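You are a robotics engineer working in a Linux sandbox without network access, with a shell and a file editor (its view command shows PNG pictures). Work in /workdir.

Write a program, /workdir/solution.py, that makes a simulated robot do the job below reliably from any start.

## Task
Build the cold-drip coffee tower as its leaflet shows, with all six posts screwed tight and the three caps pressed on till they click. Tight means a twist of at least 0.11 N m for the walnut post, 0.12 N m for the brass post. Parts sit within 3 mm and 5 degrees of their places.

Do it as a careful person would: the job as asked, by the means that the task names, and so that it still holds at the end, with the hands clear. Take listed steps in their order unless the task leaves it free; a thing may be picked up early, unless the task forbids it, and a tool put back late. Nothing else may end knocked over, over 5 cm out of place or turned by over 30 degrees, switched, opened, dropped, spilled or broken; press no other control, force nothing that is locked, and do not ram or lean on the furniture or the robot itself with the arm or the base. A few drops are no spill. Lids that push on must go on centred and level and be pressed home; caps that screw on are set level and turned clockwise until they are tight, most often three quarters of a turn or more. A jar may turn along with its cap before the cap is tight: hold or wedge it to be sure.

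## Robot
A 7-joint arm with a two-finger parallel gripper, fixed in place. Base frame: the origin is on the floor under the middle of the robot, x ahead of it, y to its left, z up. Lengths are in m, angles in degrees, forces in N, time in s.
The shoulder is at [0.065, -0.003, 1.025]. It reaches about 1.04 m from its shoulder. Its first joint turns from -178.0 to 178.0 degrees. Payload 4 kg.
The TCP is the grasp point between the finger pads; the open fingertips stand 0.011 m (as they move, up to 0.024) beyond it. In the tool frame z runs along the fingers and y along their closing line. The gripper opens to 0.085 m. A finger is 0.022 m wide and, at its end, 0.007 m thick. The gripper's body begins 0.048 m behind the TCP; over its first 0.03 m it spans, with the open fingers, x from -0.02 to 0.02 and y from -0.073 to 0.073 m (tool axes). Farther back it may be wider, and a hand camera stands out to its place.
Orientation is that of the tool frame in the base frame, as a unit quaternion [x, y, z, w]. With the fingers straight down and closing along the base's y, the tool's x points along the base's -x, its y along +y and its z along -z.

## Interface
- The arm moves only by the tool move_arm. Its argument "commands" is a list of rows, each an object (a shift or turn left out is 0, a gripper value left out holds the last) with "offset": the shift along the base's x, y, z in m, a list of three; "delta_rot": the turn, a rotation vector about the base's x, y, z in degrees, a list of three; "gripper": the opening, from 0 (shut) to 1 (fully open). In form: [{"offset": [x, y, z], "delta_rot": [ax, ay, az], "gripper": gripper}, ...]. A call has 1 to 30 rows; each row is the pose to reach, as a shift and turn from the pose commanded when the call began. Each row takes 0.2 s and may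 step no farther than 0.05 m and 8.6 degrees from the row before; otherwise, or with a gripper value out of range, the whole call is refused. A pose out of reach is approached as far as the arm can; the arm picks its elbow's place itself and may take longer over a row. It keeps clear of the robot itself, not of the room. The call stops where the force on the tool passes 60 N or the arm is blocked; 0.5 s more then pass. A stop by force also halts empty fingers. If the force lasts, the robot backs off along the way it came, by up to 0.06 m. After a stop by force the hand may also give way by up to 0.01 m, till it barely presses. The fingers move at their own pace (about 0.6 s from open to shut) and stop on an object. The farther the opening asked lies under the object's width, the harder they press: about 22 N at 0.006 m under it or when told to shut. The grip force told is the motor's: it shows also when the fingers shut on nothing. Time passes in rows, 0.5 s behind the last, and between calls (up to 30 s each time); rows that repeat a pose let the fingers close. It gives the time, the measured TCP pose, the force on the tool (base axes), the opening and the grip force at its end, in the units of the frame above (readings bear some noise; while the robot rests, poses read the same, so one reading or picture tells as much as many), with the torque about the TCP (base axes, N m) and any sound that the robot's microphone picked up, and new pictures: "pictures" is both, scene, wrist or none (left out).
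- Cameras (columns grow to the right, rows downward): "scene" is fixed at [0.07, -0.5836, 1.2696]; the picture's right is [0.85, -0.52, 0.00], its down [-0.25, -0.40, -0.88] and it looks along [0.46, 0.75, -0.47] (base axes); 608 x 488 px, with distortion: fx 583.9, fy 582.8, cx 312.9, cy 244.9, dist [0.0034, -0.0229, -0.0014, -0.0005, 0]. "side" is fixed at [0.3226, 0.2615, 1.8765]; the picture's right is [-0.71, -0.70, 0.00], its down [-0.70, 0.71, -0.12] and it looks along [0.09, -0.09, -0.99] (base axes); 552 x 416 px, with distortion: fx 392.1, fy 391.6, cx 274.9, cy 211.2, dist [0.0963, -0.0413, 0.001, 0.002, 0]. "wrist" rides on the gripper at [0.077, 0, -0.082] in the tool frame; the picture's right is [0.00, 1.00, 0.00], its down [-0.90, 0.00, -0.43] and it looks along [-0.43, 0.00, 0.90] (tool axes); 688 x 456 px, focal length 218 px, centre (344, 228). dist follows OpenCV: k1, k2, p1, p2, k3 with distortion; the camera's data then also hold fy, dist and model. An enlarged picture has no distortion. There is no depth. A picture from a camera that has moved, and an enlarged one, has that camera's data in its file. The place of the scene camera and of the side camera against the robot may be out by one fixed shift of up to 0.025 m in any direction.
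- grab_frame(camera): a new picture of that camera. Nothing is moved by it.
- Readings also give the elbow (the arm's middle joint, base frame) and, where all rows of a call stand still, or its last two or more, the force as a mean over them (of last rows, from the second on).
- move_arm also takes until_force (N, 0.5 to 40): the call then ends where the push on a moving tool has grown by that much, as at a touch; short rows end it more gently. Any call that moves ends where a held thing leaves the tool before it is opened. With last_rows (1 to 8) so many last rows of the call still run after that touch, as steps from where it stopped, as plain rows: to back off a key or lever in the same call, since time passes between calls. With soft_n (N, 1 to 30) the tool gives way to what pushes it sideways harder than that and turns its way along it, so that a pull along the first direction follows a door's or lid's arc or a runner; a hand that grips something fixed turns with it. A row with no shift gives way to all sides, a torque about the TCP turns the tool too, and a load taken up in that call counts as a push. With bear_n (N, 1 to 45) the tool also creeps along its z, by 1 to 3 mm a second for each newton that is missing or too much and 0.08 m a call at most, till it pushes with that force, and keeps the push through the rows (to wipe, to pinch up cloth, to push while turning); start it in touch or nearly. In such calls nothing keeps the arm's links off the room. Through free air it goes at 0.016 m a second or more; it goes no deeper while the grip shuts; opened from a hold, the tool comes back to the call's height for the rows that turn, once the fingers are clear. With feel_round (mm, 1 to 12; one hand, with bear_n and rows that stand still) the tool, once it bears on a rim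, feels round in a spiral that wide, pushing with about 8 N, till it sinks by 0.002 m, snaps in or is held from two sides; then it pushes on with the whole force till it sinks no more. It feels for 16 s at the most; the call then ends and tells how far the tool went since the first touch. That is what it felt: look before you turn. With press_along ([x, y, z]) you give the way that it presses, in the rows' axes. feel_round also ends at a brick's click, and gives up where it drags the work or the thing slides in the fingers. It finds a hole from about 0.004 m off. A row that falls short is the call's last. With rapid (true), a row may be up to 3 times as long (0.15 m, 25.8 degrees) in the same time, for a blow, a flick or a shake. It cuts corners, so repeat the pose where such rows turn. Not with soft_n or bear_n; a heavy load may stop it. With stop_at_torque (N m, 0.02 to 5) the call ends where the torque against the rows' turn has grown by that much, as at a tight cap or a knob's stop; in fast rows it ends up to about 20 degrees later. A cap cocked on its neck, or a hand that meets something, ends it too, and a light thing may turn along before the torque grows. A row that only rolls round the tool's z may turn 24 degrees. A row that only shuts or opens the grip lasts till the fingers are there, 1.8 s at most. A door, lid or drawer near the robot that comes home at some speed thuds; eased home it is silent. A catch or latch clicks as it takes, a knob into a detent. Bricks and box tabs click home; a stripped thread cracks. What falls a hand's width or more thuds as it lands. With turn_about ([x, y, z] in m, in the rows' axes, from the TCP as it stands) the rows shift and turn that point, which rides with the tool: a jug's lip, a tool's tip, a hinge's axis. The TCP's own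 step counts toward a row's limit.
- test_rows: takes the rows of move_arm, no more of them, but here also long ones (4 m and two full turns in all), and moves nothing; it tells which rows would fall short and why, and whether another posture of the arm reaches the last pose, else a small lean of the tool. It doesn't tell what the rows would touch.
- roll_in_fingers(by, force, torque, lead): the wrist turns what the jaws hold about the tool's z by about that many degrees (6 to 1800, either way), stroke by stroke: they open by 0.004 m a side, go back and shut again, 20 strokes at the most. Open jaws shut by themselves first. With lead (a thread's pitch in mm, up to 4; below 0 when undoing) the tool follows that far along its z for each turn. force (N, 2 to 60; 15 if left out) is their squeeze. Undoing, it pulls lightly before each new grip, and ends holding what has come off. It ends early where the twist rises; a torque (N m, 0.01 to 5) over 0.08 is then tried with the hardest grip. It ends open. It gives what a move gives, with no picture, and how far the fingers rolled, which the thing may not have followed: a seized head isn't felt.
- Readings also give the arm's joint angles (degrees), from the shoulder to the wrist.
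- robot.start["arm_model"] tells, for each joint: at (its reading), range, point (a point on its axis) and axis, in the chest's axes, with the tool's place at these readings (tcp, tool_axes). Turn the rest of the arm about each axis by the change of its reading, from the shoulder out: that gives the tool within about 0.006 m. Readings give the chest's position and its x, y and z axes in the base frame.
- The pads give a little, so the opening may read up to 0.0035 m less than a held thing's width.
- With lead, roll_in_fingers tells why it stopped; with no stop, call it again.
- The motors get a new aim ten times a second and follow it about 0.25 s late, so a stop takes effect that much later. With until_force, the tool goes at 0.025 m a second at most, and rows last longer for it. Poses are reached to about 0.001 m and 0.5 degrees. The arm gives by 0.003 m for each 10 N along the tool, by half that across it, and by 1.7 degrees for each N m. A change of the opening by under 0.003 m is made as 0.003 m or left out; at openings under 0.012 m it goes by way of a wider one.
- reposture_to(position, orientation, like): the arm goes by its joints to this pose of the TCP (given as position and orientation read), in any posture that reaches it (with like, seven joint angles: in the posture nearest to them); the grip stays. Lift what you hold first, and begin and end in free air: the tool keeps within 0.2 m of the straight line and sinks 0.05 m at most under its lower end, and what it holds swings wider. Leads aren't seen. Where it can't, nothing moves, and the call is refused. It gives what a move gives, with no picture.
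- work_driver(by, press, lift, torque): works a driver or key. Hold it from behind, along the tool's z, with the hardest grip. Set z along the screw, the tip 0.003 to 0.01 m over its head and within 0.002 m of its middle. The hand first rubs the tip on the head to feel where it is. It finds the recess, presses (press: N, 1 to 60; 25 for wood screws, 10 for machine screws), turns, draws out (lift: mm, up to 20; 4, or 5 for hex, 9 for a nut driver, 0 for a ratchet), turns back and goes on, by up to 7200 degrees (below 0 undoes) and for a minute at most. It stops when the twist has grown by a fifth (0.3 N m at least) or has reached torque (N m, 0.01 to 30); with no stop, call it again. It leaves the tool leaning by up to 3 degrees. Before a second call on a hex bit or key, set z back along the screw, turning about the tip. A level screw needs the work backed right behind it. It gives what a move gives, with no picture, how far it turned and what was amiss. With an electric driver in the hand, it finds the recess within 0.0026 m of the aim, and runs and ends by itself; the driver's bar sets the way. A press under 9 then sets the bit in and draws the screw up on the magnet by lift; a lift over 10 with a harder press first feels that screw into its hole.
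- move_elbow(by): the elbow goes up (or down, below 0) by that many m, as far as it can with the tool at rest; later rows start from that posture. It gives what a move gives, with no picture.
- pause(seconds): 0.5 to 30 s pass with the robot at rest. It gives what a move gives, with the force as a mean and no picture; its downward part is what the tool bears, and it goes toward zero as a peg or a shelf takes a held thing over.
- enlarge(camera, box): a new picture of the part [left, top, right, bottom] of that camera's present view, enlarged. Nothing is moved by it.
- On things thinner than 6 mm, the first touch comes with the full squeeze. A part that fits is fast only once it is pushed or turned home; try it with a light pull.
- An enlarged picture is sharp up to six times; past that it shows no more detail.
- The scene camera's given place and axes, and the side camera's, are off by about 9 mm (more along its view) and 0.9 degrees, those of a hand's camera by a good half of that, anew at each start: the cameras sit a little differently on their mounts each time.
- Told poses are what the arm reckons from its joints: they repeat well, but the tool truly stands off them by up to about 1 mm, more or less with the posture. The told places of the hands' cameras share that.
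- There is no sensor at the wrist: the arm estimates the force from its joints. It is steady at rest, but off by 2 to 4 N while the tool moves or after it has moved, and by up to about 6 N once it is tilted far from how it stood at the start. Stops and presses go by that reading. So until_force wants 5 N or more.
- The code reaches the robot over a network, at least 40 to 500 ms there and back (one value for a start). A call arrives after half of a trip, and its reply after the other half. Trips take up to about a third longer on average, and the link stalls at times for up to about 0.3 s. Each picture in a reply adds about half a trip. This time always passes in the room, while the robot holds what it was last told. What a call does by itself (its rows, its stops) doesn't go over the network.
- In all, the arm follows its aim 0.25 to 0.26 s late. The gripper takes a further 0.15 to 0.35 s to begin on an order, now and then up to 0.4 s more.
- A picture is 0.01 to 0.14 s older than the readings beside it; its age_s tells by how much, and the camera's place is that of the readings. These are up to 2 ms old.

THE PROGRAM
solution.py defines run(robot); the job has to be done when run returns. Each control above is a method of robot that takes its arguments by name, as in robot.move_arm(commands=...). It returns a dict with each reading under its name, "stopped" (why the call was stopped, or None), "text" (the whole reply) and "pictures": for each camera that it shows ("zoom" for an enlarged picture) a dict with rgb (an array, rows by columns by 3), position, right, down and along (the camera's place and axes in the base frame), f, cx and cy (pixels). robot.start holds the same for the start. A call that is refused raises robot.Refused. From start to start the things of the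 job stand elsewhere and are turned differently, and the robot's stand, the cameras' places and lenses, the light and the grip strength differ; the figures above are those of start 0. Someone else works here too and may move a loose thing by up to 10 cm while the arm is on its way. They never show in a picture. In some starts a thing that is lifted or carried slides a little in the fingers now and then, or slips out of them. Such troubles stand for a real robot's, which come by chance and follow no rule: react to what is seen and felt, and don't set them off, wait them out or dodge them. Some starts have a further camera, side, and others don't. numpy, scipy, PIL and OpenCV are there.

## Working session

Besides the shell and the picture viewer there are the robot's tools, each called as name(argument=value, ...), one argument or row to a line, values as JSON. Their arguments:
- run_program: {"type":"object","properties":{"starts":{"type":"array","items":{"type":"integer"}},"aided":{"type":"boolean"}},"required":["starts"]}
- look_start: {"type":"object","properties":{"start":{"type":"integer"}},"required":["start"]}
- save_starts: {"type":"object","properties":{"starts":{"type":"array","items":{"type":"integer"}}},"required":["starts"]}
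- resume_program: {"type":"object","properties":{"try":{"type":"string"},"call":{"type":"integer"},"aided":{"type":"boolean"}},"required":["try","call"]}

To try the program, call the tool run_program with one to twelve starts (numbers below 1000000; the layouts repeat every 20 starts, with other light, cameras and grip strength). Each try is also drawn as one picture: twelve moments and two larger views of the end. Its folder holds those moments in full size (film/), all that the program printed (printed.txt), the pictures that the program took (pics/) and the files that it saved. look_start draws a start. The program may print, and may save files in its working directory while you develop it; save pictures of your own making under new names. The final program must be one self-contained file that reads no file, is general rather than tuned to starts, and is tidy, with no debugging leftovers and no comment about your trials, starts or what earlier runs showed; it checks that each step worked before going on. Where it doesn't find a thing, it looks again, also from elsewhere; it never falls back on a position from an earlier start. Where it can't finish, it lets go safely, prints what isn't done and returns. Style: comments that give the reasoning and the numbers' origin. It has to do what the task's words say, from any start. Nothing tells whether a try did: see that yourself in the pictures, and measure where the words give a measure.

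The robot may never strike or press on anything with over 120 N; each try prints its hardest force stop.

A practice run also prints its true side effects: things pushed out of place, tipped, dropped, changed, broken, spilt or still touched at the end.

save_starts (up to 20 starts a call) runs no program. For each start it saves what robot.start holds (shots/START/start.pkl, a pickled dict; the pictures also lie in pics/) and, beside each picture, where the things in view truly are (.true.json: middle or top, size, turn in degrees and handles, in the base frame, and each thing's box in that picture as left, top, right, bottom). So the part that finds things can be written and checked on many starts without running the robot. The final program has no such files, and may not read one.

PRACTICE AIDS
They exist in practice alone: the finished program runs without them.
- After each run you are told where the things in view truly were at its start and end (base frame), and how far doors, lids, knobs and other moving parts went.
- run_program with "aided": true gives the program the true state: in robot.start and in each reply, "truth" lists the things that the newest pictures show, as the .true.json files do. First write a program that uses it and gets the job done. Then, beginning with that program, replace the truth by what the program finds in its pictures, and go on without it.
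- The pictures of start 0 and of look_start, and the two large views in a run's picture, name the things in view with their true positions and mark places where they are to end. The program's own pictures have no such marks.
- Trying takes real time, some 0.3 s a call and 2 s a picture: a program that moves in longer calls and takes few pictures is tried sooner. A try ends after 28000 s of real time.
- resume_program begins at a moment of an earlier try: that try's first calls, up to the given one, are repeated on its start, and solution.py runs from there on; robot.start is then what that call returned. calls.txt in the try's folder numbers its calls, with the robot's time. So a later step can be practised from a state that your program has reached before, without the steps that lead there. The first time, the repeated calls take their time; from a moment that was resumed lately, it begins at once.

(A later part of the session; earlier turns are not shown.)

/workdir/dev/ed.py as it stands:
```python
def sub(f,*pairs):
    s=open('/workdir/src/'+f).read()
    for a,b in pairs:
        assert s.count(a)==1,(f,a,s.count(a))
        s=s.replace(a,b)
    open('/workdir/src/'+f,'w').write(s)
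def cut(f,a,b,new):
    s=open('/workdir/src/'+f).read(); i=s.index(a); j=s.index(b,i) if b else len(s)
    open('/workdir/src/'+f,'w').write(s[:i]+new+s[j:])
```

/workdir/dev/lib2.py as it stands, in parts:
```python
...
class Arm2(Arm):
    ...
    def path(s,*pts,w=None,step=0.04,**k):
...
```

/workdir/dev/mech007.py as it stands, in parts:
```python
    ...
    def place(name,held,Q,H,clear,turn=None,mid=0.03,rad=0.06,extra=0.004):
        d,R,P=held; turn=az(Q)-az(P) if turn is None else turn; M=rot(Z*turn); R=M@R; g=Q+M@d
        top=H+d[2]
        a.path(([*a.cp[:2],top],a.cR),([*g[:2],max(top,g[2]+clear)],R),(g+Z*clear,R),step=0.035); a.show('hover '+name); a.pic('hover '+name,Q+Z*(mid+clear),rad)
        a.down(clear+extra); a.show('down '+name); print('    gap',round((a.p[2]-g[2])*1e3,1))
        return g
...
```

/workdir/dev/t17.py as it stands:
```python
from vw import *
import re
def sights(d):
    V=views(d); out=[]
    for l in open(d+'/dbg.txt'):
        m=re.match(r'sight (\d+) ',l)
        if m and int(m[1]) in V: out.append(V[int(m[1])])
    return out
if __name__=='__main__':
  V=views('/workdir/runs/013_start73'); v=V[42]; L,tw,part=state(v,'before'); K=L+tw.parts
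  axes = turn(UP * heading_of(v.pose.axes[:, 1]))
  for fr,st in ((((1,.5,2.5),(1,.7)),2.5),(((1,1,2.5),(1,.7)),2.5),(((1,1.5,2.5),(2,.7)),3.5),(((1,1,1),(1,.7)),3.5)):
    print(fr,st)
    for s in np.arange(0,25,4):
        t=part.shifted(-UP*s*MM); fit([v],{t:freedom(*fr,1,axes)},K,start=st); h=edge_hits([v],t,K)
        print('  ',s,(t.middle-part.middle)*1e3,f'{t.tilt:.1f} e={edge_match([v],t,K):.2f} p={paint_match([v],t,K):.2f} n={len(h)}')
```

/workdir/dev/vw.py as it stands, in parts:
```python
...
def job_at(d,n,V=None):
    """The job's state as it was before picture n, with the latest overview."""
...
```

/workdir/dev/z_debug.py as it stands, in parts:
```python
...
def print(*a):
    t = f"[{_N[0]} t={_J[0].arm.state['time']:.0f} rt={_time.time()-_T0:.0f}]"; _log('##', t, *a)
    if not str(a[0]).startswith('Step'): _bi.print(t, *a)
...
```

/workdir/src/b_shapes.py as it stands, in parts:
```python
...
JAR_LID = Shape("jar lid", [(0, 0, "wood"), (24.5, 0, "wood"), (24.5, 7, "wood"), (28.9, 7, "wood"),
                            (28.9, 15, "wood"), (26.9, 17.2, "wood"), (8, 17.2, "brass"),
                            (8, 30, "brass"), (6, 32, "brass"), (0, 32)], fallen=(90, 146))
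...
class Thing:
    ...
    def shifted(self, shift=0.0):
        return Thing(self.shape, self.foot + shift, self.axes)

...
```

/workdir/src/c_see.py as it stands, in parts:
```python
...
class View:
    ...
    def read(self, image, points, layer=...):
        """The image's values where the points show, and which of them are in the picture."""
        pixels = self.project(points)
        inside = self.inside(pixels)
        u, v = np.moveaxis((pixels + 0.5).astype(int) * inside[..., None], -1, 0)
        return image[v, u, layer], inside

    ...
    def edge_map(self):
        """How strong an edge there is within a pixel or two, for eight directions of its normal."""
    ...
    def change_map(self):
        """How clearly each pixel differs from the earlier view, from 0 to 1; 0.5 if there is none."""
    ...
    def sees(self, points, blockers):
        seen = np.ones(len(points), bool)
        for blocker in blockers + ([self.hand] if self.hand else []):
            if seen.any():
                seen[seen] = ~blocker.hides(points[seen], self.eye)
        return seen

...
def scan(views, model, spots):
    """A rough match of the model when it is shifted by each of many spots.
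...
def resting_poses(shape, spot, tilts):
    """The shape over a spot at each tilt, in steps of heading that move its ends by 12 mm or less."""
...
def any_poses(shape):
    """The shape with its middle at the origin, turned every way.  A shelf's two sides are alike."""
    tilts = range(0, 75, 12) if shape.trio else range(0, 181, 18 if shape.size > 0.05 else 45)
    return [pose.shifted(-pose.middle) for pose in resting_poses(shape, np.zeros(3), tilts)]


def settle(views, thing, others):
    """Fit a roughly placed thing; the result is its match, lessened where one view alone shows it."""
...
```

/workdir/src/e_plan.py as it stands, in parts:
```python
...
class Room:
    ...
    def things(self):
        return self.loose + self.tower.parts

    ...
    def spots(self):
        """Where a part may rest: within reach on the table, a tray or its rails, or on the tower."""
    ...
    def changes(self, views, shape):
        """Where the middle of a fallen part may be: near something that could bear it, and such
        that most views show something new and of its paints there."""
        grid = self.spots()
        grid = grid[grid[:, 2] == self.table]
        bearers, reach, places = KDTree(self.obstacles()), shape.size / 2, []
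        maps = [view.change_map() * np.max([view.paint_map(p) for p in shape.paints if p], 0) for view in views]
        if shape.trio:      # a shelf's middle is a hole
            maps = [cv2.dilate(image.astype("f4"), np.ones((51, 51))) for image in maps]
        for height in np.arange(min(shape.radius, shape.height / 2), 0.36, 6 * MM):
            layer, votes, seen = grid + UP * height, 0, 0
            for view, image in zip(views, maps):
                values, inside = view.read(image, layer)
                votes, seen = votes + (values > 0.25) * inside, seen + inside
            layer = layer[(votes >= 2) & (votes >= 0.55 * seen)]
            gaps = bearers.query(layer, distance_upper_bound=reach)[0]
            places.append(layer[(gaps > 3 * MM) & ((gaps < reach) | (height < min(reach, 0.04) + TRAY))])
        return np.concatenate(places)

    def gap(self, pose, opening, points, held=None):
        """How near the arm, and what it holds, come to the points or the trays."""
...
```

```bash
cd /workdir; ls runs | tail -40; grep -n -E "sight|LOWERED|accept|##|TRANSFER" runs/014_start88/dbg.txt | sed -n 1,40p | cut -c1-230; cat dev/t19.py; cat dev/ld.py
```

```text
006_start3
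006_start4
006_start5
007_start0
007_start14
007_start18
007_start5
008_start21
008_start22
008_start23
008_start26
008_start28
008_start30
008_start32
008_start33
008_start35
008_start36
008_start37
008_start39
009_start0
010_start40
010_start41
010_start48
010_start50
011_start60
011_start63
011_start66
011_start72
012_start64
012_start67
012_start69
012_start71
013_start70
013_start73
013_start75
013_start79
014_start88
014_start92
014_start95
014_start99
43:TRANSFER beaker@[604.6 466.9 753.7] tilt 11.6 h90 -> beaker@[570.   98.5 770.6] tilt 0.0 h0 lean 3/12 [ -2.1  81.4 -33. ] [ 1.9 29.8 -6. ]
51:sight 45 held moved [-0.7  0.4 -0.2] [-0.1 -0.  -0. ] goal [569.9  98.5 770.6] moved [-0.2  0.1  0. ] yaw -0.0 e=0.74 p=0.91 tower=0.72
53:sight 47 held moved [0.1 0.6 0. ] [-0.  0. -0.] goal [569.9  98.3 770.6] moved [ 0.  -0.2 -0. ] yaw -0.1 e=0.74 p=0.90 tower=0.69
55:LOWERED beaker foot off [ 0.4  0.1 -0.3] tilt 0.3
58:accept 51 beaker [ 0.6  0.4 -0.3] tilt 0.1 m=0.81
59:## [51 t=175 rt=369] Step 1 of 17 is done: beaker.
64:TRANSFER beaker lid@[ 489.6 -214.1  756.6] tilt 0.0 h-143 -> beaker lid@[570.5  98.7 833.6] tilt 0.0 h0 lean 0/0 [ 0.  39.1 18.5] [ 0.  54.6 -3.8]
71:sight 63 held moved [-1.   0.1 -0.1] [ 0.4 -0.4  0. ] goal [570.4  98.6 833.6] moved [-0.1 -0.1 -0. ] yaw -0.3 e=0.51 p=0.93 tower=0.74
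73:sight 65 held moved [ 2.5 -0.3  0.3] [-0.1 -0.2 -0. ] goal [570.3  98.7 833.6] moved [-0.1  0.  -0. ] yaw -0.3 e=0.30 p=0.78 tower=0.75
76:sight 68 held moved [1.5 0.1 0.2] [-0.3 -0.4 -0. ] goal [569.6  98.6 833.6] moved [-0.8 -0.   0. ] yaw -0.6 e=0.28 p=0.80 tower=0.70
78:sight 70 held moved [ 0.7 -0.2  0.1] [-0.5 -2.1 -0. ] goal [568.7  98.6 833.6] moved [-0.8 -0.   0. ] yaw -0.9 e=0.37 p=0.78 tower=0.64
82:sight 74 held moved [-0.8  0.8 -0.1] [ 0.2 -0.7  0. ] goal [569.8  98.5 833.6] moved [ 1.1 -0.1 -0. ] yaw -0.3 e=0.25 p=0.81 tower=0.73
84:sight 76 held moved [ 0.3 -0.1  0.1] [-0.1 -0.8 -0. ] goal [569.3  98.3 833.6] moved [-0.6 -0.2  0. ] yaw -0.7 e=0.36 p=0.82 tower=0.69
88:LOWERED beaker lid foot off [ 3.6 -3.6 27.2] tilt 1.7
89:## [79 t=269 rt=532]   the beaker lid does not go into its place
91:sight 81 held moved [-0.7 -0.2 -0.1] [-0.2 -0.5 -0. ] goal [ 488.  -344.   748.6] moved [0. 0. 0.] yaw -0.7 e=0.22 p=0.72 tower=0.00
93:sight 83 held moved [-0.5 -0.  -0.1] [-0.2  0.3 -0. ] goal [ 488.  -344.   748.6] moved [0. 0. 0.] yaw -0.7 e=0.24 p=0.75 tower=0.00
95:LOWERED beaker lid foot off [ 0.5 -0.2  4.2] tilt 0.2
130:TRANSFER beaker lid@[ 485.9 -343.2  748.6] tilt 0.0 h-113 -> beaker lid@[569.8  98.4 833.6] tilt 0.0 h0 lean 0/0 [ 0.  46.8 -0.1] [ 0.  54.5 -4.1]
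138:sight 120 held moved [-0.9  0.1 -0.1] [ 0.2 -0.3  0. ] goal [569.8  98.8 833.6] moved [ 0.   0.4 -0. ] yaw -0.3 e=0.53 p=0.93 tower=0.72
140:sight 122 held moved [0.1 0.2 0. ] [-0.2  0.2 -0. ] goal [569.6  98.5 833.6] moved [-0.2 -0.2  0. ] yaw -0.3 e=0.53 p=0.93 tower=0.73
142:LOWERED beaker lid foot off [0.8 0.2 1.1] tilt 0.1
145:accept 126 beaker lid [ 0.3 -0.5 -0.2] tilt 0.2 m=0.83
146:## [126 t=394 rt=698] Step 2 of 17 is done: beaker lid.
147:TRANSFER walnut post@[464.5 293.9 756.6] tilt 0.0 h-154 -> walnut post@[630.8  98.5 770.6] tilt 0.0 h0 lean 0/0 [-0.  52.1 -9. ] [ 0.  63.6  9.7]
154:sight 133 held moved [0.1 0.5 0. ] [-0.  -0.1 -0. ] goal [630.2  98.2 770.6] moved [-0.6 -0.3  0. ] yaw -0.8 e=0.67 p=0.34 tower=0.57
156:sight 135 held moved [-0.6 -0.2 -0.1] [-0. -0. -0.] goal [629.8  98.1 770.6] moved [-0.5 -0.1  0. ] yaw -0.8 e=0.60 p=0.35 tower=0.51
158:LOWERED walnut post foot off [1.1 0.5 3.8] tilt 0.2
161:accept 139 walnut post [0.2 0.8 4.2] tilt 0.3 m=0.36
168:## [145 t=527 rt=853] Step 3 of 17 is done: walnut post.
169:TRANSFER walnut post@[464.5 354.2 756.6] tilt 0.0 h176 -> walnut post@[539.7 151.3 770.6] tilt 0.0 h0 lean 0/0 [-0.  56.4 -3.8] [ 0.  54.4 48.2]
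176:sight 152 held moved [0.8 1.3 0. ] [-0.1  0.   0. ] goal [540.1 151.5 770.6] moved [ 0.4  0.1 -0. ] yaw -0.6 e=0.57 p=0.44 tower=0.68
178:sight 154 held moved [-0.1 -0.4 -0. ] [ 0.3 -0.1  0. ] goal [540.  151.6 770.6] moved [-0.1  0.1 -0. ] yaw -0.6 e=0.64 p=0.40 tower=0.65
180:LOWERED walnut post foot off [0.1 0.5 3.9] tilt 0.2
183:accept 158 walnut post [0.1 0.2 4.3] tilt 0.2 m=0.43
190:## [164 t=658 rt=1023] Step 4 of 17 is done: walnut post.
191:TRANSFER walnut post@[464.6 413.9 756.6] tilt 0.0 h-166 -> walnut post@[538.9  45.8 770.6] tilt 0.0 h0 lean 0/0 [-0.  61.7  0.7] [  0.   52.2 -24. ]
198:sight 171 held moved [ 0.2  0.4 -0. ] [-0.2  0.1  0. ] goal [539.7  45.6 770.6] moved [ 0.8 -0.2 -0. ] yaw -0.3 e=0.63 p=0.45 tower=0.77
200:sight 173 held moved [-0.  -0.2 -0. ] [ 0.1 -0.   0. ] goal [539.7  45.5 770.6] moved [-0.  -0.1  0. ] yaw -0.3 e=0.59 p=0.42 tower=0.83
202:LOWERED walnut post foot off [-0.1  0.6  4. ] tilt 0.1
from t17 import *
def old(views,part,K,axes):
    trials=[part.shifted(-UP*s) for s in np.arange(0,25,4)*MM]
    for t in trials: fit(views,{t:freedom((1,.5,2.5),(1,.7),1,axes)},K,start=2.5)
    best=max(trials,key=lambda t:edge_match(views,t,K)+t.foot[2])
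    if norm(best.middle-part.middle)>2.5*MM: return best
    part=part.shifted(); fit(views,{part:freedom((1,.5,.4),(1,.7),1,axes)},K,start=1.5); return part
def new(views,part,K,axes):
    trials=[part.shifted(-UP*s) for s in np.arange(0,25,3)*MM]
    for t,give in zip(trials,[.4]+[1.5]*9): fit(views,{t:freedom((1,1,give),(1,.7),1,axes)},K,start=3.5)
    sc=[edge_match(views,t,K)+t.foot[2] for t in trials]; sc[0]+=.08
    return trials[int(np.argmax(sc))]
for d in sys.argv[1:]:
    V=views(d); txt=open(d+'/dbg.txt').read().split('\n'); first=False; k=None
    for l in txt:
        if l.startswith('TRANSFER'): first=True; k=None
        m=re.match(r'sight (\d+) ',l)
        if m and first and int(m[1]) in V: first=False; k=int(m[1])
        if l.startswith('LOWERED') and k:
            v=V[k]; k0=k; k=None; L,tw,part=state(v,'before'); K=L+tw.parts; axes=turn(UP*heading_of(v.pose.axes[:,1])); used=state(v,'after')[2]
            if not part: continue
            a,b=old([v],part,K,axes),new([v],part,K,axes); dz=float(re.findall(r'\[([^\]]*)\]',l)[0].split()[2])
            f=lambda t:f'{(t.foot-part.foot)@axes*1e3} e{edge_match([v],t,K):.2f}'
            np.set_printoptions(precision=1)
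            if norm(a.foot-b.foot)>.9*MM or abs(edge_match([v],a,K)-edge_match([v],b,K))>.07 or norm(b.foot-part.foot)>2.5*MM: print(d[-7:],k0,part.shape.name,'old',f(a),'new',f(b),'touch dz',dz,flush=True)
            else: print('ok')
import sys,pickle,glob,time,os
import numpy as np
np.set_printoptions(suppress=True,linewidth=170,precision=2)
for f in sorted(glob.glob('/workdir/src/[a-y]_*.py')): exec(compile(open(f).read(),f,'exec'))
NAMES={'tower base':BASE,'ring shelf':SHELF,'blue-banded beaker':BEAKER,'beaker lid':LID,'steel filter cup':CUP,'drip screen':SCREEN,'amber water jar':JAR,'jar lid':JAR_LID,'walnut post':WALNUT_POST,'brass post':BRASS_POST,'post cap':CAP}
def truth_things(T):
    out=[]
    for t in T:
        s=NAMES[t['name']]; th=Thing(s,t['centre'][:2]+[t['foot_top_z'][0]]); th.ttilt=t['tilt']; th.centre=np.array(t['centre']); out.append(th)
    return out
def load(d):
    L=pickle.load(open(d+'/log.pkl','rb'))
    if os.path.exists(d+'/truth.pkl'): T=pickle.load(open(d+'/truth.pkl','rb'))
    else:
        import json; T=json.load(open(f"/workdir/shots/{int(d.split('start')[-1])%20}/pics/000_scene.true.json"))['things']
    return L,truth_things(T)
def draw(v,things,others=None,scale=1,crop=None):
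    im=cv2.resize(v.rgb[...,::-1].copy(),None,fx=scale,fy=scale,interpolation=cv2.INTER_CUBIC)
    for t in things:
        P,_=v.outline(t,list(things if others is None else others),6*v.pixel_size(t.middle)/scale)
        for u in v.project(P): cv2.circle(im,(int((u[0]+.5)*scale*16-8),int((u[1]+.5)*scale*16-8)),12,(0,255,0),-1,cv2.LINE_AA,4)
    return im
def sheet(ims,out='/workdir/pics/a.png',cols=4,w=480):
    ims=[cv2.resize(i,(w,int(w*0.663)),interpolation=cv2.INTER_AREA) for i in ims]
    while len(ims)%cols: ims.append(ims[0]*0)
    cv2.imwrite(out,np.vstack([np.hstack(ims[i:i+cols]) for i in range(0,len(ims),cols)]))
def lab(im,t):
    im=np.ascontiguousarray(im); cv2.putText(im,t,(5,25),0,0.8,(0,255,255),2); return im
def setup(d,cal=True):
    L,T=load(d); cam=Camera()
    if cal: cam.shift,cam.twist=pickle.load(open('/workdir/dev/cams.pkl','rb'))[d]
    VS=[View(l['pic'],cam) for l in L if l['tag']=='survey']
    G=np.stack(np.meshgrid(np.arange(.4,.8,.01),np.arange(-.2,.6,.01),[.75]),-1).reshape(-1,3)
    c=np.concatenate([a[b] for a,b in (v.read(v.smooth,G) for v in VS)]); cam.gain=WOOD_COLOUR/np.median(c[(c[:,0]>1.2*c[:,2])],0)
    return L,T,cam,VS
def grid(step,zs,x=(.32,.9),y=(-.36,.76)): return np.stack(np.meshgrid(np.arange(*x,step),np.arange(*y,step),zs),-1).reshape(-1,3)
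SH={s.name:s for s in NAMES.values()}
def found(d): return [Thing(SH[n],f,a) for n,f,a in pickle.load(open(d+'/found.pkl','rb'))]
def crop(v,t,K,r=40,sc=4):
    u=(v.project(t.middle)*sc).astype(int); im=np.pad(draw(v,[t],K,sc),((r*sc*3,)*2,(r*sc*3,)*2,(0,0))); u=u+r*sc*3
    return im[u[1]-r*sc:u[1]+r*sc,u[0]-int(r*sc*1.5):u[0]+int(r*sc*1.5)]
```

```bash
cd /workdir/dev; export OMP_NUM_THREADS=1 OPENBLAS_NUM_THREADS=1; python vw.py 014_start88 63 65 120 122; sed -n 64,90p ../runs/014_start88/dbg.txt | cut -c1-250
```

```text
TRANSFER beaker lid@[ 489.6 -214.1  756.6] tilt 0.0 h-143 -> beaker lid@[570.5  98.7 833.6] tilt 0.0 h0 lean 0/0 [ 0.  39.1 18.5] [ 0.  54.6 -3.8]
  57 move_a 11  t=197 p=[ 489.3 -213.4  830. ] e=[-0.3  0.7  0.7] F=[-1.2 -0.1  0. ] w=72.2 j=[-22  37   7  97  -6  46 -13] el=-16  
confirm 58 beaker lid@[ 489.2 -214.1  756.6] tilt 0.0 h-69 m=0.83 e=0.84
  59 move_a 9 {'until_force': 8} t=201 p=[ 489.2 -214.4  784.8] e=[-0.  -0.3  0.5] F=[ 2.5 -0.8  2.3] w=72.2 j=[-22  42   7  99  -7  39 -12] el=-15  
  60 move_a 1  t=202 p=[ 489.5 -214.6  785.4] e=[ 0.3 -0.5  1.1] F=[ 3.1 -0.9  2.9] w=51.1 j=[-22  42   7  99  -7  39 -12] el=-15  
  61 move_a 4  t=204 p=[ 489.8 -214.1  799.9] e=[0.6 0.  0.6] F=[-0.2 -1.2 -0.9] w=51.1 j=[-22  40   7  99  -7  41 -13] el=-16  
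  62 move_a 21  t=210 p=[570.3  98.7 894.2] e=[-0.7 -0.2 -0.2] F=[-1.6 -0.4  0.9] w=51.1 j=[ 6 37 -8 84  6 59 -1] el=27  
sight 63 held moved [-1.   0.1 -0.1] [ 0.4 -0.4  0. ] goal [570.4  98.6 833.6] moved [-0.1 -0.1 -0. ] yaw -0.3 e=0.51 p=0.93 tower=0.74
  64 move_a 2  t=214 p=[571.6  99.  874.8] e=[-0.  -0.2  0.5] F=[ 0.7 -1.5  0. ] w=51.1 j=[ 6 38 -8 86  6 56 -1] el=27  
sight 65 held moved [ 2.5 -0.3  0.3] [-0.1 -0.2 -0. ] goal [570.3  98.7 833.6] moved [-0.1  0.  -0. ] yaw -0.3 e=0.30 p=0.78 tower=0.75
  66 move_a 19 {'until_force': 10} t=217 p=[569.7  98.  868.8] e=[0. 0. 0.] F=[ 0.5 -0.6  1.7] w=51.1 j=[ 6 38 -8 87  6 54 -1] el=27  stopped in row 7: the force on the tool changed by as much as was asked; the commanded pos
  67 move_a 2  t=218 p=[568.7  98.  894.1] e=[-1.   0.  -0.5] F=[2.2 0.6 1.1] w=51.1 j=[ 6 36 -8 85  6 58 -1] el=27  
sight 68 held moved [1.5 0.1 0.2] [-0.3 -0.4 -0. ] goal [569.6  98.6 833.6] moved [-0.8 -0.   0. ] yaw -0.6 e=0.28 p=0.80 tower=0.70
  69 move_a 2  t=221 p=[566.9  97.6 875.4] e=[ 0.2 -0.2  0.6] F=[ 0.  -1.3  0. ] w=51.1 j=[ 6 37 -8 88  6 54 -1] el=26  
sight 70 held moved [ 0.7 -0.2  0.1] [-0.5 -2.1 -0. ] goal [568.7  98.6 833.6] moved [-0.8 -0.   0. ] yaw -0.9 e=0.37 p=0.78 tower=0.64
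  71 move_a 19 {'until_force': 10} t=225 p=[566.1  97.8 869.5] e=[0. 0. 0.] F=[4.1 0.2 1. ] w=51.1 j=[ 6 36 -8 91  6 49 -1] el=27  stopped in row 8: the force on the tool changed by as much as was asked; the commanded pos
  72 move_a 2 {'bear_n': 10, 'feel_round': 3, 'press_along': [0, 0, -1]} t=242 p=[567.4 102.  867.9] e=[0. 0. 0.] F=[ 0.5 -8.2  8.2] w=51.5 j=[ 8 37 -7 89  7 52 -2] el=24  
  73 move_a 2  t=243 p=[565.  106.4 889.3] e=[-2.4  4.4 -5.4] F=[-0.3 -1.8 -0.7] w=51.1 j=[ 7 35 -8 88  6 55 -2] el=26  
sight 74 held moved [-0.8  0.8 -0.1] [ 0.2 -0.7  0. ] goal [569.8  98.5 833.6] moved [ 1.1 -0.1 -0. ] yaw -0.3 e=0.25 p=0.81 tower=0.73
  75 move_a 2  t=246 p=[566.1  97.9 875.2] e=[0.6 0.1 0.6] F=[ 1.5 -1.4 -1.1] w=51.1 j=[ 5 35 -8 91  5 50  0] el=28  
sight 76 held moved [ 0.3 -0.1  0.1] [-0.1 -0.8 -0. ] goal [569.3  98.3 833.6] moved [-0.6 -0.2  0. ] yaw -0.7 e=0.36 p=0.82 tower=0.69
  77 move_a 19 {'until_force': 10} t=250 p=[566.8  98.1 867.7] e=[0. 0. 0.] F=[ 2.1 -0.4  0.8] w=51.1 j=[ 6 36 -8 93  6 47 -1] el=27  stopped in row 8: the force on the tool changed by as much as was asked; the commanded pos
  78 move_a 2 {'bear_n': 10, 'feel_round': 3, 'press_along': [0, 0, -1]} t=267 p=[569.6  96.3 866.6] e=[0. 0. 0.] F=[-0.1  2.7  7.6] w=51.5 j=[ 6 36 -7 91  6 49  0] el=26  
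  79 move_a 2  t=269 p=[568.5  94.3 889.9] e=[-1.1 -2.  -4.7] F=[-0.3 -2.6 -0.1] w=51.1 j=[ 6 35 -7 89  6 53  0] el=25  
LOWERED beaker lid foot off [ 3.6 -3.6 27.2] tilt 1.7
## [79 t=269 rt=532]   the beaker lid does not go into its place
  80 move_a 26  t=278 p=[ 485.  -341.4  802.9] e=[ 0.8 -0.7  0.3] F=[ 0.2 -1.3  1.9] w=51.1 j=[-35  44   6  90  -8  41   6] el=-13  
```

View /workdir/pics/a.png

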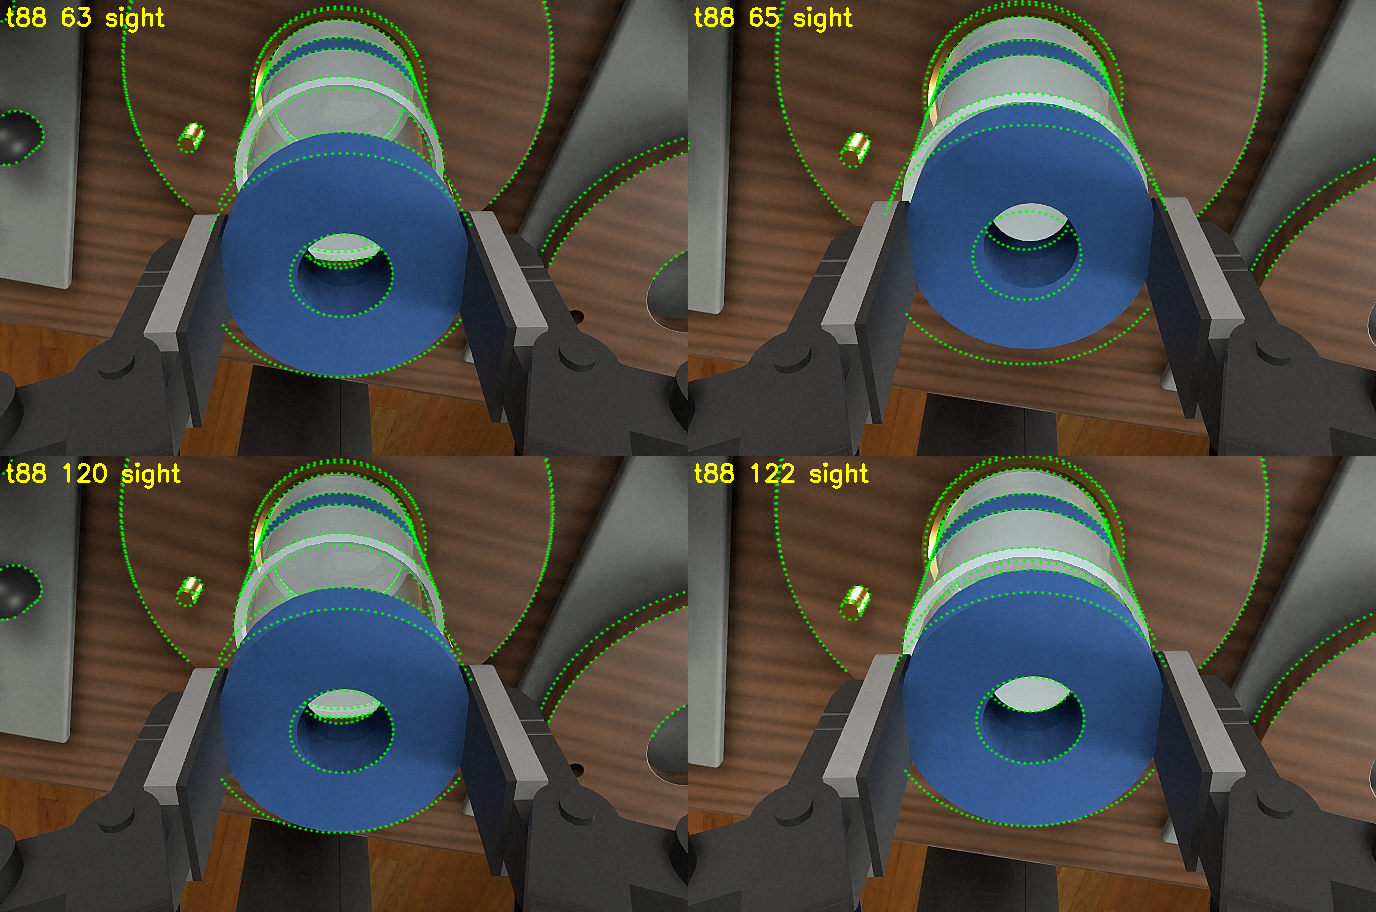

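```bash
cd /workdir/dev; cat t22.py; grep -h -E "TRUTH|DROPPED|##.*  " ../runs/014_start*/dbg.txt | cut -c1-200
```

```text
from vw import *
d='/workdir/runs/014_start88'; j=job_at(d,452); r=j.room; r.loose=[t for t in r.loose if t.shape is not JAR_LID]; print(len(j.views))
import cProfile,pstats
t=time.time(); S=r.changes(j.views,JAR_LID); print(len(S),len(any_poses(JAR_LID)),len(resting_poses(JAR_LID,np.zeros(3),JAR_LID.tilts)),len(r.spots()),time.time()-t)
print(np.histogram(S[:,2],np.arange(.75,1.15,.04))[0])
m=any_poses(JAR_LID)[40]
p=cProfile.Profile(); p.enable(); scan(j.views,m,S); p.disable(); pstats.Stats(p).sort_stats('cumtime').print_stats(8)
## [79 t=269 rt=532]   the beaker lid does not go into its place
DROPPED cap near [ 643.9  181.6 1041.4]
## [355 t=1558 rt=2239]   (let go on purpose: cap)
TRUTH FOUND cap rel [92.6 95.7 11.4] tilt 0 err 2 tilt 3 cpu 19
DROPPED jar lid near [ 599.8   88.6 1132.8]
## [424 t=1797 rt=2655]   (let go on purpose: jar lid)
TRUTH MISSED jar lid rel [ 105.7 -589.3 -276.6] tilt 144 err 727 tilt 126 cpu 970
## [454 t=1917 rt=3889]   the jar lid is not where it was seen
TRUTH MISSED jar lid rel [ 105.9 -589.4 -276.6] tilt 144 err 1000 tilt 141 cpu 930
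## [492 t=2056 rt=4974]   the jar lid is not where it was seen
TRUTH MISSED jar lid rel [ 105.9 -589.3 -276.6] tilt 144 err 1000 tilt 151 cpu 946
## [526 t=2191 rt=6114]   the jar lid is not where it was seen
TRUTH MISSED jar lid rel [ 105.8 -589.4 -276.6] tilt 144 err 1000 tilt 141 cpu 860
## [558 t=2324 rt=7149]   the jar lid is not where it was seen
TRUTH MISSED jar lid rel [ 105.9 -589.3 -276.6] tilt 144 err 729 tilt 139 cpu 867
## [589 t=2452 rt=8183]   the jar lid is not where it was seen
## [589 t=2452 rt=8183] Giving up, as 6 attempts have failed.  Not done: jar lid
DROPPED brass post near [576.1 234.5 897.8]
## [180 t=744 rt=1082]   (let go on purpose: brass post)
DROPPED brass post near [411.9 182.4 972.2]
## [289 t=1238 rt=1780]   (let go on purpose: brass post)
TRUTH MISSED brass post rel [-169.9  149.6 -739.6] tilt 90 err 956 tilt 0 cpu 161
## [317 t=1317 rt=2031]   no brass post is to be seen
TRUTH MISSED brass post rel [-169.8  149.4 -739.6] tilt 90 err 956 tilt 0 cpu 187
## [345 t=1431 rt=2334]   no brass post is to be seen
TRUTH MISSED brass post rel [-169.7  149.5 -739.6] tilt 90 err 956 tilt 0 cpu 198
## [373 t=1545 rt=2682]   no brass post is to be seen
TRUTH MISSED brass post rel [-169.7  149.6 -739.6] tilt 90 err 956 tilt 0 cpu 248
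## [400 t=1658 rt=3135]   no brass post is to be seen
TRUTH MISSED brass post rel [-169.7  149.7 -739.6] tilt 90 err 956 tilt 0 cpu 170
## [429 t=1776 rt=3447]   no brass post is to be seen
## [429 t=1776 rt=3447] Giving up, as 6 attempts have failed.  Not done: brass post, shelf, cap, cap, cap, jar, jar lid
DROPPED cap near [ 612.8  264.3 1049.8]
## [285 t=1253 rt=1804]   (let go on purpose: cap)
DROPPED cap near [727.7 300.8 842.4]
## [364 t=1508 rt=2164]   (let go on purpose: cap)
TRUTH FOUND cap rel [105.9 148.6  20.1] tilt 0 err 2 tilt 1 cpu 18
DROPPED jar near [ 652.4   22.9 1049.4]
## [420 t=1671 rt=2417]   (let go on purpose: jar)
TRUTH FOUND jar rel [ 10.9 -84.4  54.1] tilt 39 err 4 tilt 2 cpu 15
## [447 t=1742 rt=2521]   the jar is not where it was seen
## [490 t=1889 rt=2987]   the jar is not where it was seen
## [510 t=1932 rt=3065]   the base is not to be seen
## [530 t=1980 rt=3128]   the base is not to be seen
## [550 t=2024 rt=3217]   the base is not to be seen
## [550 t=2024 rt=3217] Giving up, as 6 attempts have failed.  Not done: jar, jar lid
DROPPED shelf near [558.2 -25.4 946.3]
## [135 t=623 rt=920]   (let go on purpose: shelf)
TRUTH FOUND shelf rel [ -37.9 -165.8   21.9] tilt 0 err 1 tilt 0 cpu 35
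## [167 t=717 rt=1048]   the part slipped out of the fingers
DROPPED drip screen near [557.1 -77.3 889.9]
## [231 t=894 rt=1289]   (let go on purpose: drip screen)
TRUTH FOUND drip screen rel [ -14.7 -193.9   49.9] tilt 0 err 1 tilt 0 cpu 20
DROPPED brass post near [ 635.2  131.3 1023.1]
## [280 t=1023 rt=1445]   (let go on purpose: brass post)
DROPPED cap near [ 550.3  214.8 1025. ]
## [429 t=1708 rt=2455]   (let go on purpose: cap)
TRUTH FOUND cap rel [-39.8 121.7  17.9] tilt 88 err 6 tilt 2 cpu 19
```

```bash
cd /workdir; cp -r src /tmp/src_ctx_start; python - <<'E'
import sys; sys.path.insert(0,'dev')
from ed import *
sub('e_plan.py',("""        return np.concatenate(places)

    def gap(""","""        places = np.concatenate(places)
        # What is new may be the tower itself, in front of the place.
        votes = sum((view.read(image, places)[0] > 0.25) & view.sees(places, self.things())
                    for view, image in zip(views, maps))
        return places[votes >= 3]

    def gap("""))
E
cd dev; export OMP_NUM_THREADS=1 OPENBLAS_NUM_THREADS=1; python t22.py 2>&1 | cut -c1-150
```

```text
12
30108 113 27 107756 13.365252017974854
[14393  2795  3003  4571  1647  1260  2235   204     0]
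         306767 function calls in 4.401 seconds

   Ordered by: cumulative time
   List reduced from 142 to 8 due to restriction <8>

   ncalls  tottime  percall  cumtime  percall filename:lineno(function)
        1    0.258    0.258    4.401    4.401 /workdir/src/c_see.py:266(scan)
       84    0.455    0.005    2.699    0.032 /workdir/src/c_see.py:88(edge_map)
     5881    0.020    0.000    1.621    0.000 /workdir/src/a_head.py:28(norm)
    19316    1.358    0.000    1.358    0.000 {method 'reduce' of 'numpy.ufunc' objects}
       88    0.158    0.002    0.838    0.010 /workdir/src/c_see.py:18(edge_strength)
      595    0.077    0.000    0.545    0.001 /workdir/src/c_see.py:117(faces)
      679    0.022    0.000    0.540    0.001 /workdir/src/c_see.py:125(sees)
```

```bash
cd /workdir/dev; export OMP_NUM_THREADS=1 OPENBLAS_NUM_THREADS=1; cat > t23.py <<'E'
from vw import *
d='/workdir/runs/014_start88'; j=job_at(d,452); r=j.room; r.loose=[t for t in r.loose if t.shape is not JAR_LID]; print(len(j.views))
for v in j.views: v.edge_map(); v.change_map()
import cProfile,pstats
S=r.changes(j.views,JAR_LID)
p=cProfile.Profile(); p.enable()
for m in any_poses(JAR_LID)[::20]: scan(j.views,m,S)
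p.disable(); pstats.Stats(p).sort_stats('cumtime').print_stats(12)
p=cProfile.Profile(); p.enable()
for m in resting_poses(JAR_LID,np.zeros(3),JAR_LID.tilts)[::5]: scan(j.views,m,r.spots())
p.disable(); pstats.Stats(p).sort_stats('cumtime').print_stats(12)
t=time.time(); settle(j.views,any_poses(JAR_LID)[30].shifted(S[-3000]),r.things()); print(time.time()-t)
E
python t23.py 2>&1 | cut -c1-130 | grep -v '^$'
```

```text
12
         2220135 function calls in 16.709 seconds
   Ordered by: cumulative time
   List reduced from 133 to 12 due to restriction <12>
   ncalls  tottime  percall  cumtime  percall filename:lineno(function)
        6    2.493    0.415   16.702    2.784 /workdir/src/c_see.py:266(scan)
     8258    1.590    0.000    5.216    0.001 /workdir/src/c_see.py:68(read)
     4547    0.210    0.000    4.377    0.001 /workdir/src/c_see.py:125(sees)
     3570    0.527    0.000    3.674    0.001 /workdir/src/c_see.py:117(faces)
      977    0.083    0.000    3.434    0.004 /workdir/src/c_see.py:132(outline)
     4547    0.173    0.000    2.979    0.001 /workdir/src/b_shapes.py:192(hides)
    19542    2.663    0.000    2.872    0.000 /workdir/src/c_see.py:53(project)
     4547    1.305    0.000    1.966    0.000 /workdir/src/b_shapes.py:26(hides)
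      977    0.616    0.001    1.702    0.002 /workdir/src/b_shapes.py:46(outline)
   130241    1.367    0.000    1.367    0.000 {method 'reduce' of 'numpy.ufunc' objects}
     4547    0.416    0.000    1.018    0.000 /workdir/src/d_arm.py:125(hides)
    44520    0.108    0.000    0.984    0.000 /workdir/src/a_head.py:28(norm)
         3162371 function calls in 44.335 seconds
   Ordered by: cumulative time
   List reduced from 145 to 12 due to restriction <12>
   ncalls  tottime  percall  cumtime  percall filename:lineno(function)
        6    8.792    1.465   44.259    7.376 /workdir/src/c_see.py:266(scan)
    10663    5.166    0.000   17.866    0.002 /workdir/src/c_see.py:68(read)
    27289    9.410    0.000    9.925    0.000 /workdir/src/c_see.py:53(project)
     6165    0.359    0.000    7.548    0.001 /workdir/src/c_see.py:125(sees)
     4560    0.885    0.000    6.247    0.001 /workdir/src/c_see.py:117(faces)
     1605    0.148    0.000    6.209    0.004 /workdir/src/c_see.py:132(outline)
     6165    0.314    0.000    5.150    0.001 /workdir/src/b_shapes.py:192(hides)
     6165    2.245    0.000    3.344    0.001 /workdir/src/b_shapes.py:26(hides)
     1605    1.087    0.001    3.053    0.002 /workdir/src/b_shapes.py:46(outline)
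   178870    3.019    0.000    3.019    0.000 {method 'reduce' of 'numpy.ufunc' objects}
    24079    2.351    0.000    2.351    0.000 /workdir/src/c_see.py:60(inside)
    64193    0.198    0.000    1.748    0.000 /workdir/src/a_head.py:28(norm)
1.3417987823486328
```

```bash
cd /workdir; grep -h "##.*   " runs/01[0-3]_start*/dbg.txt | cut -c1-150 | head -70
```

```text
## [47 t=128 rt=230]   the fingers did not get hold of the beaker lid
## [97 t=229 rt=411]   the walnut post does not sit in its place
## [43 t=140 rt=250]   the beaker lid is not where it was seen
## [92 t=260 rt=451]   the walnut post does not sit in its place
## [39 t=124 rt=206]   the fingers did not get hold of the beaker
## [103 t=265 rt=498]   the walnut post does not sit in its place
## [127 t=334 rt=625]   the walnut post does not sit in its place
## [37 t=120 rt=213]   the tower is not where it was seen
## [125 t=303 rt=549]   the walnut post does not sit in its place
## [63 t=186 rt=335]   the part slipped out of the fingers
## [130 t=536 rt=879]   the walnut post is not where it was seen
## [155 t=619 rt=1016]   the walnut post is not where it was seen
## [175 t=658 rt=1095]   no walnut post is to be seen
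## [195 t=721 rt=1195]   no walnut post is to be seen
## [215 t=784 rt=1300]   no walnut post is to be seen
## [239 t=891 rt=1443]   the walnut post is not where it was seen
## [141 t=563 rt=872]   the drip screen is not where it was seen
## [271 t=1101 rt=1829]   the arm fell short of its aim
## [272 t=1103 rt=1833]   the arm fell short of its aim
## [294 t=1145 rt=1915]   the arm fell short of its aim
## [295 t=1147 rt=1920]   the arm fell short of its aim
## [317 t=1186 rt=1991]   the arm fell short of its aim
## [318 t=1188 rt=1994]   the arm fell short of its aim
## [31 t=100 rt=206]   the beaker is not where it was seen
## [255 t=1017 rt=1618]   the brass post did not come tight: it turns too hard, or the strokes slip, at about 0.13 N m
## [338 t=1307 rt=2165]   the arm fell short of its aim
## [422 t=1497 rt=2488]   the arm fell short of its aim
## [423 t=1499 rt=2491]   the arm fell short of its aim
## [445 t=1543 rt=2541]   the arm fell short of its aim
## [446 t=1544 rt=2545]   the arm fell short of its aim
## [468 t=1589 rt=2615]   the arm fell short of its aim
## [469 t=1593 rt=2624]   the arm fell short of its aim
## [254 t=1079 rt=1794]   the arm fell short of its aim
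## [255 t=1080 rt=1799]   the arm fell short of its aim
## [277 t=1124 rt=1880]   the arm fell short of its aim
## [278 t=1126 rt=1885]   the arm fell short of its aim
## [300 t=1168 rt=1965]   the arm fell short of its aim
## [301 t=1170 rt=1970]   the arm fell short of its aim
## [52 t=173 rt=323]   the part slipped out of the fingers
## [77 t=253 rt=464]   the beaker lid is not where it was seen
## [111 t=368 rt=641]   the arm fell short of its aim
## [112 t=371 rt=646]   the arm fell short of its aim
## [115 t=376 rt=658]   the arm fell short of its aim
## [116 t=379 rt=664]   the arm fell short of its aim
## [119 t=384 rt=676]   the arm fell short of its aim
## [127 t=578 rt=912]   (let go on purpose: shelf)
## [175 t=706 rt=1111]   (let go on purpose: filter cup)
## [221 t=823 rt=1289]   (let go on purpose: drip screen)
## [269 t=943 rt=1444]   (let go on purpose: brass post)
## [306 t=1027 rt=1575]   the tower is not where it was seen
## [306 t=1027 rt=1576]   there is no room to put the brass post down
## [306 t=1027 rt=1576]   there is no room to put the brass post down
## [306 t=1027 rt=1576]   there is no room to put the brass post down
## [306 t=1027 rt=1576]   there is no room to put the brass post down
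## [306 t=1027 rt=1576]   there is no room to put the brass post down
## [51 t=154 rt=318]   (let go on purpose: beaker lid)
## [99 t=279 rt=521]   (let go on purpose: walnut post)
## [168 t=543 rt=1068]   (let go on purpose: walnut post)
## [220 t=759 rt=1376]   (let go on purpose: walnut post)
## [245 t=830 rt=1636]   the walnut post is not where it was seen
## [266 t=863 rt=1861]   the camera cannot get at the walnut post
## [287 t=923 rt=2068]   the camera cannot get at the walnut post
## [308 t=983 rt=2278]   the camera cannot get at the walnut post
## [329 t=1043 rt=2548]   the camera cannot get at the walnut post
## [66 t=185 rt=362]   (let go on purpose: walnut post)
## [156 t=637 rt=1019]   (let go on purpose: shelf)
## [55 t=183 rt=317]   the cap is not where it was seen
## [49 t=182 rt=299]   the beaker does not sit in its place
## [364 t=1639 rt=2455]   the part slipped out of the fingers
## [396 t=1742 rt=2607]   the part slipped out of the fingers
```

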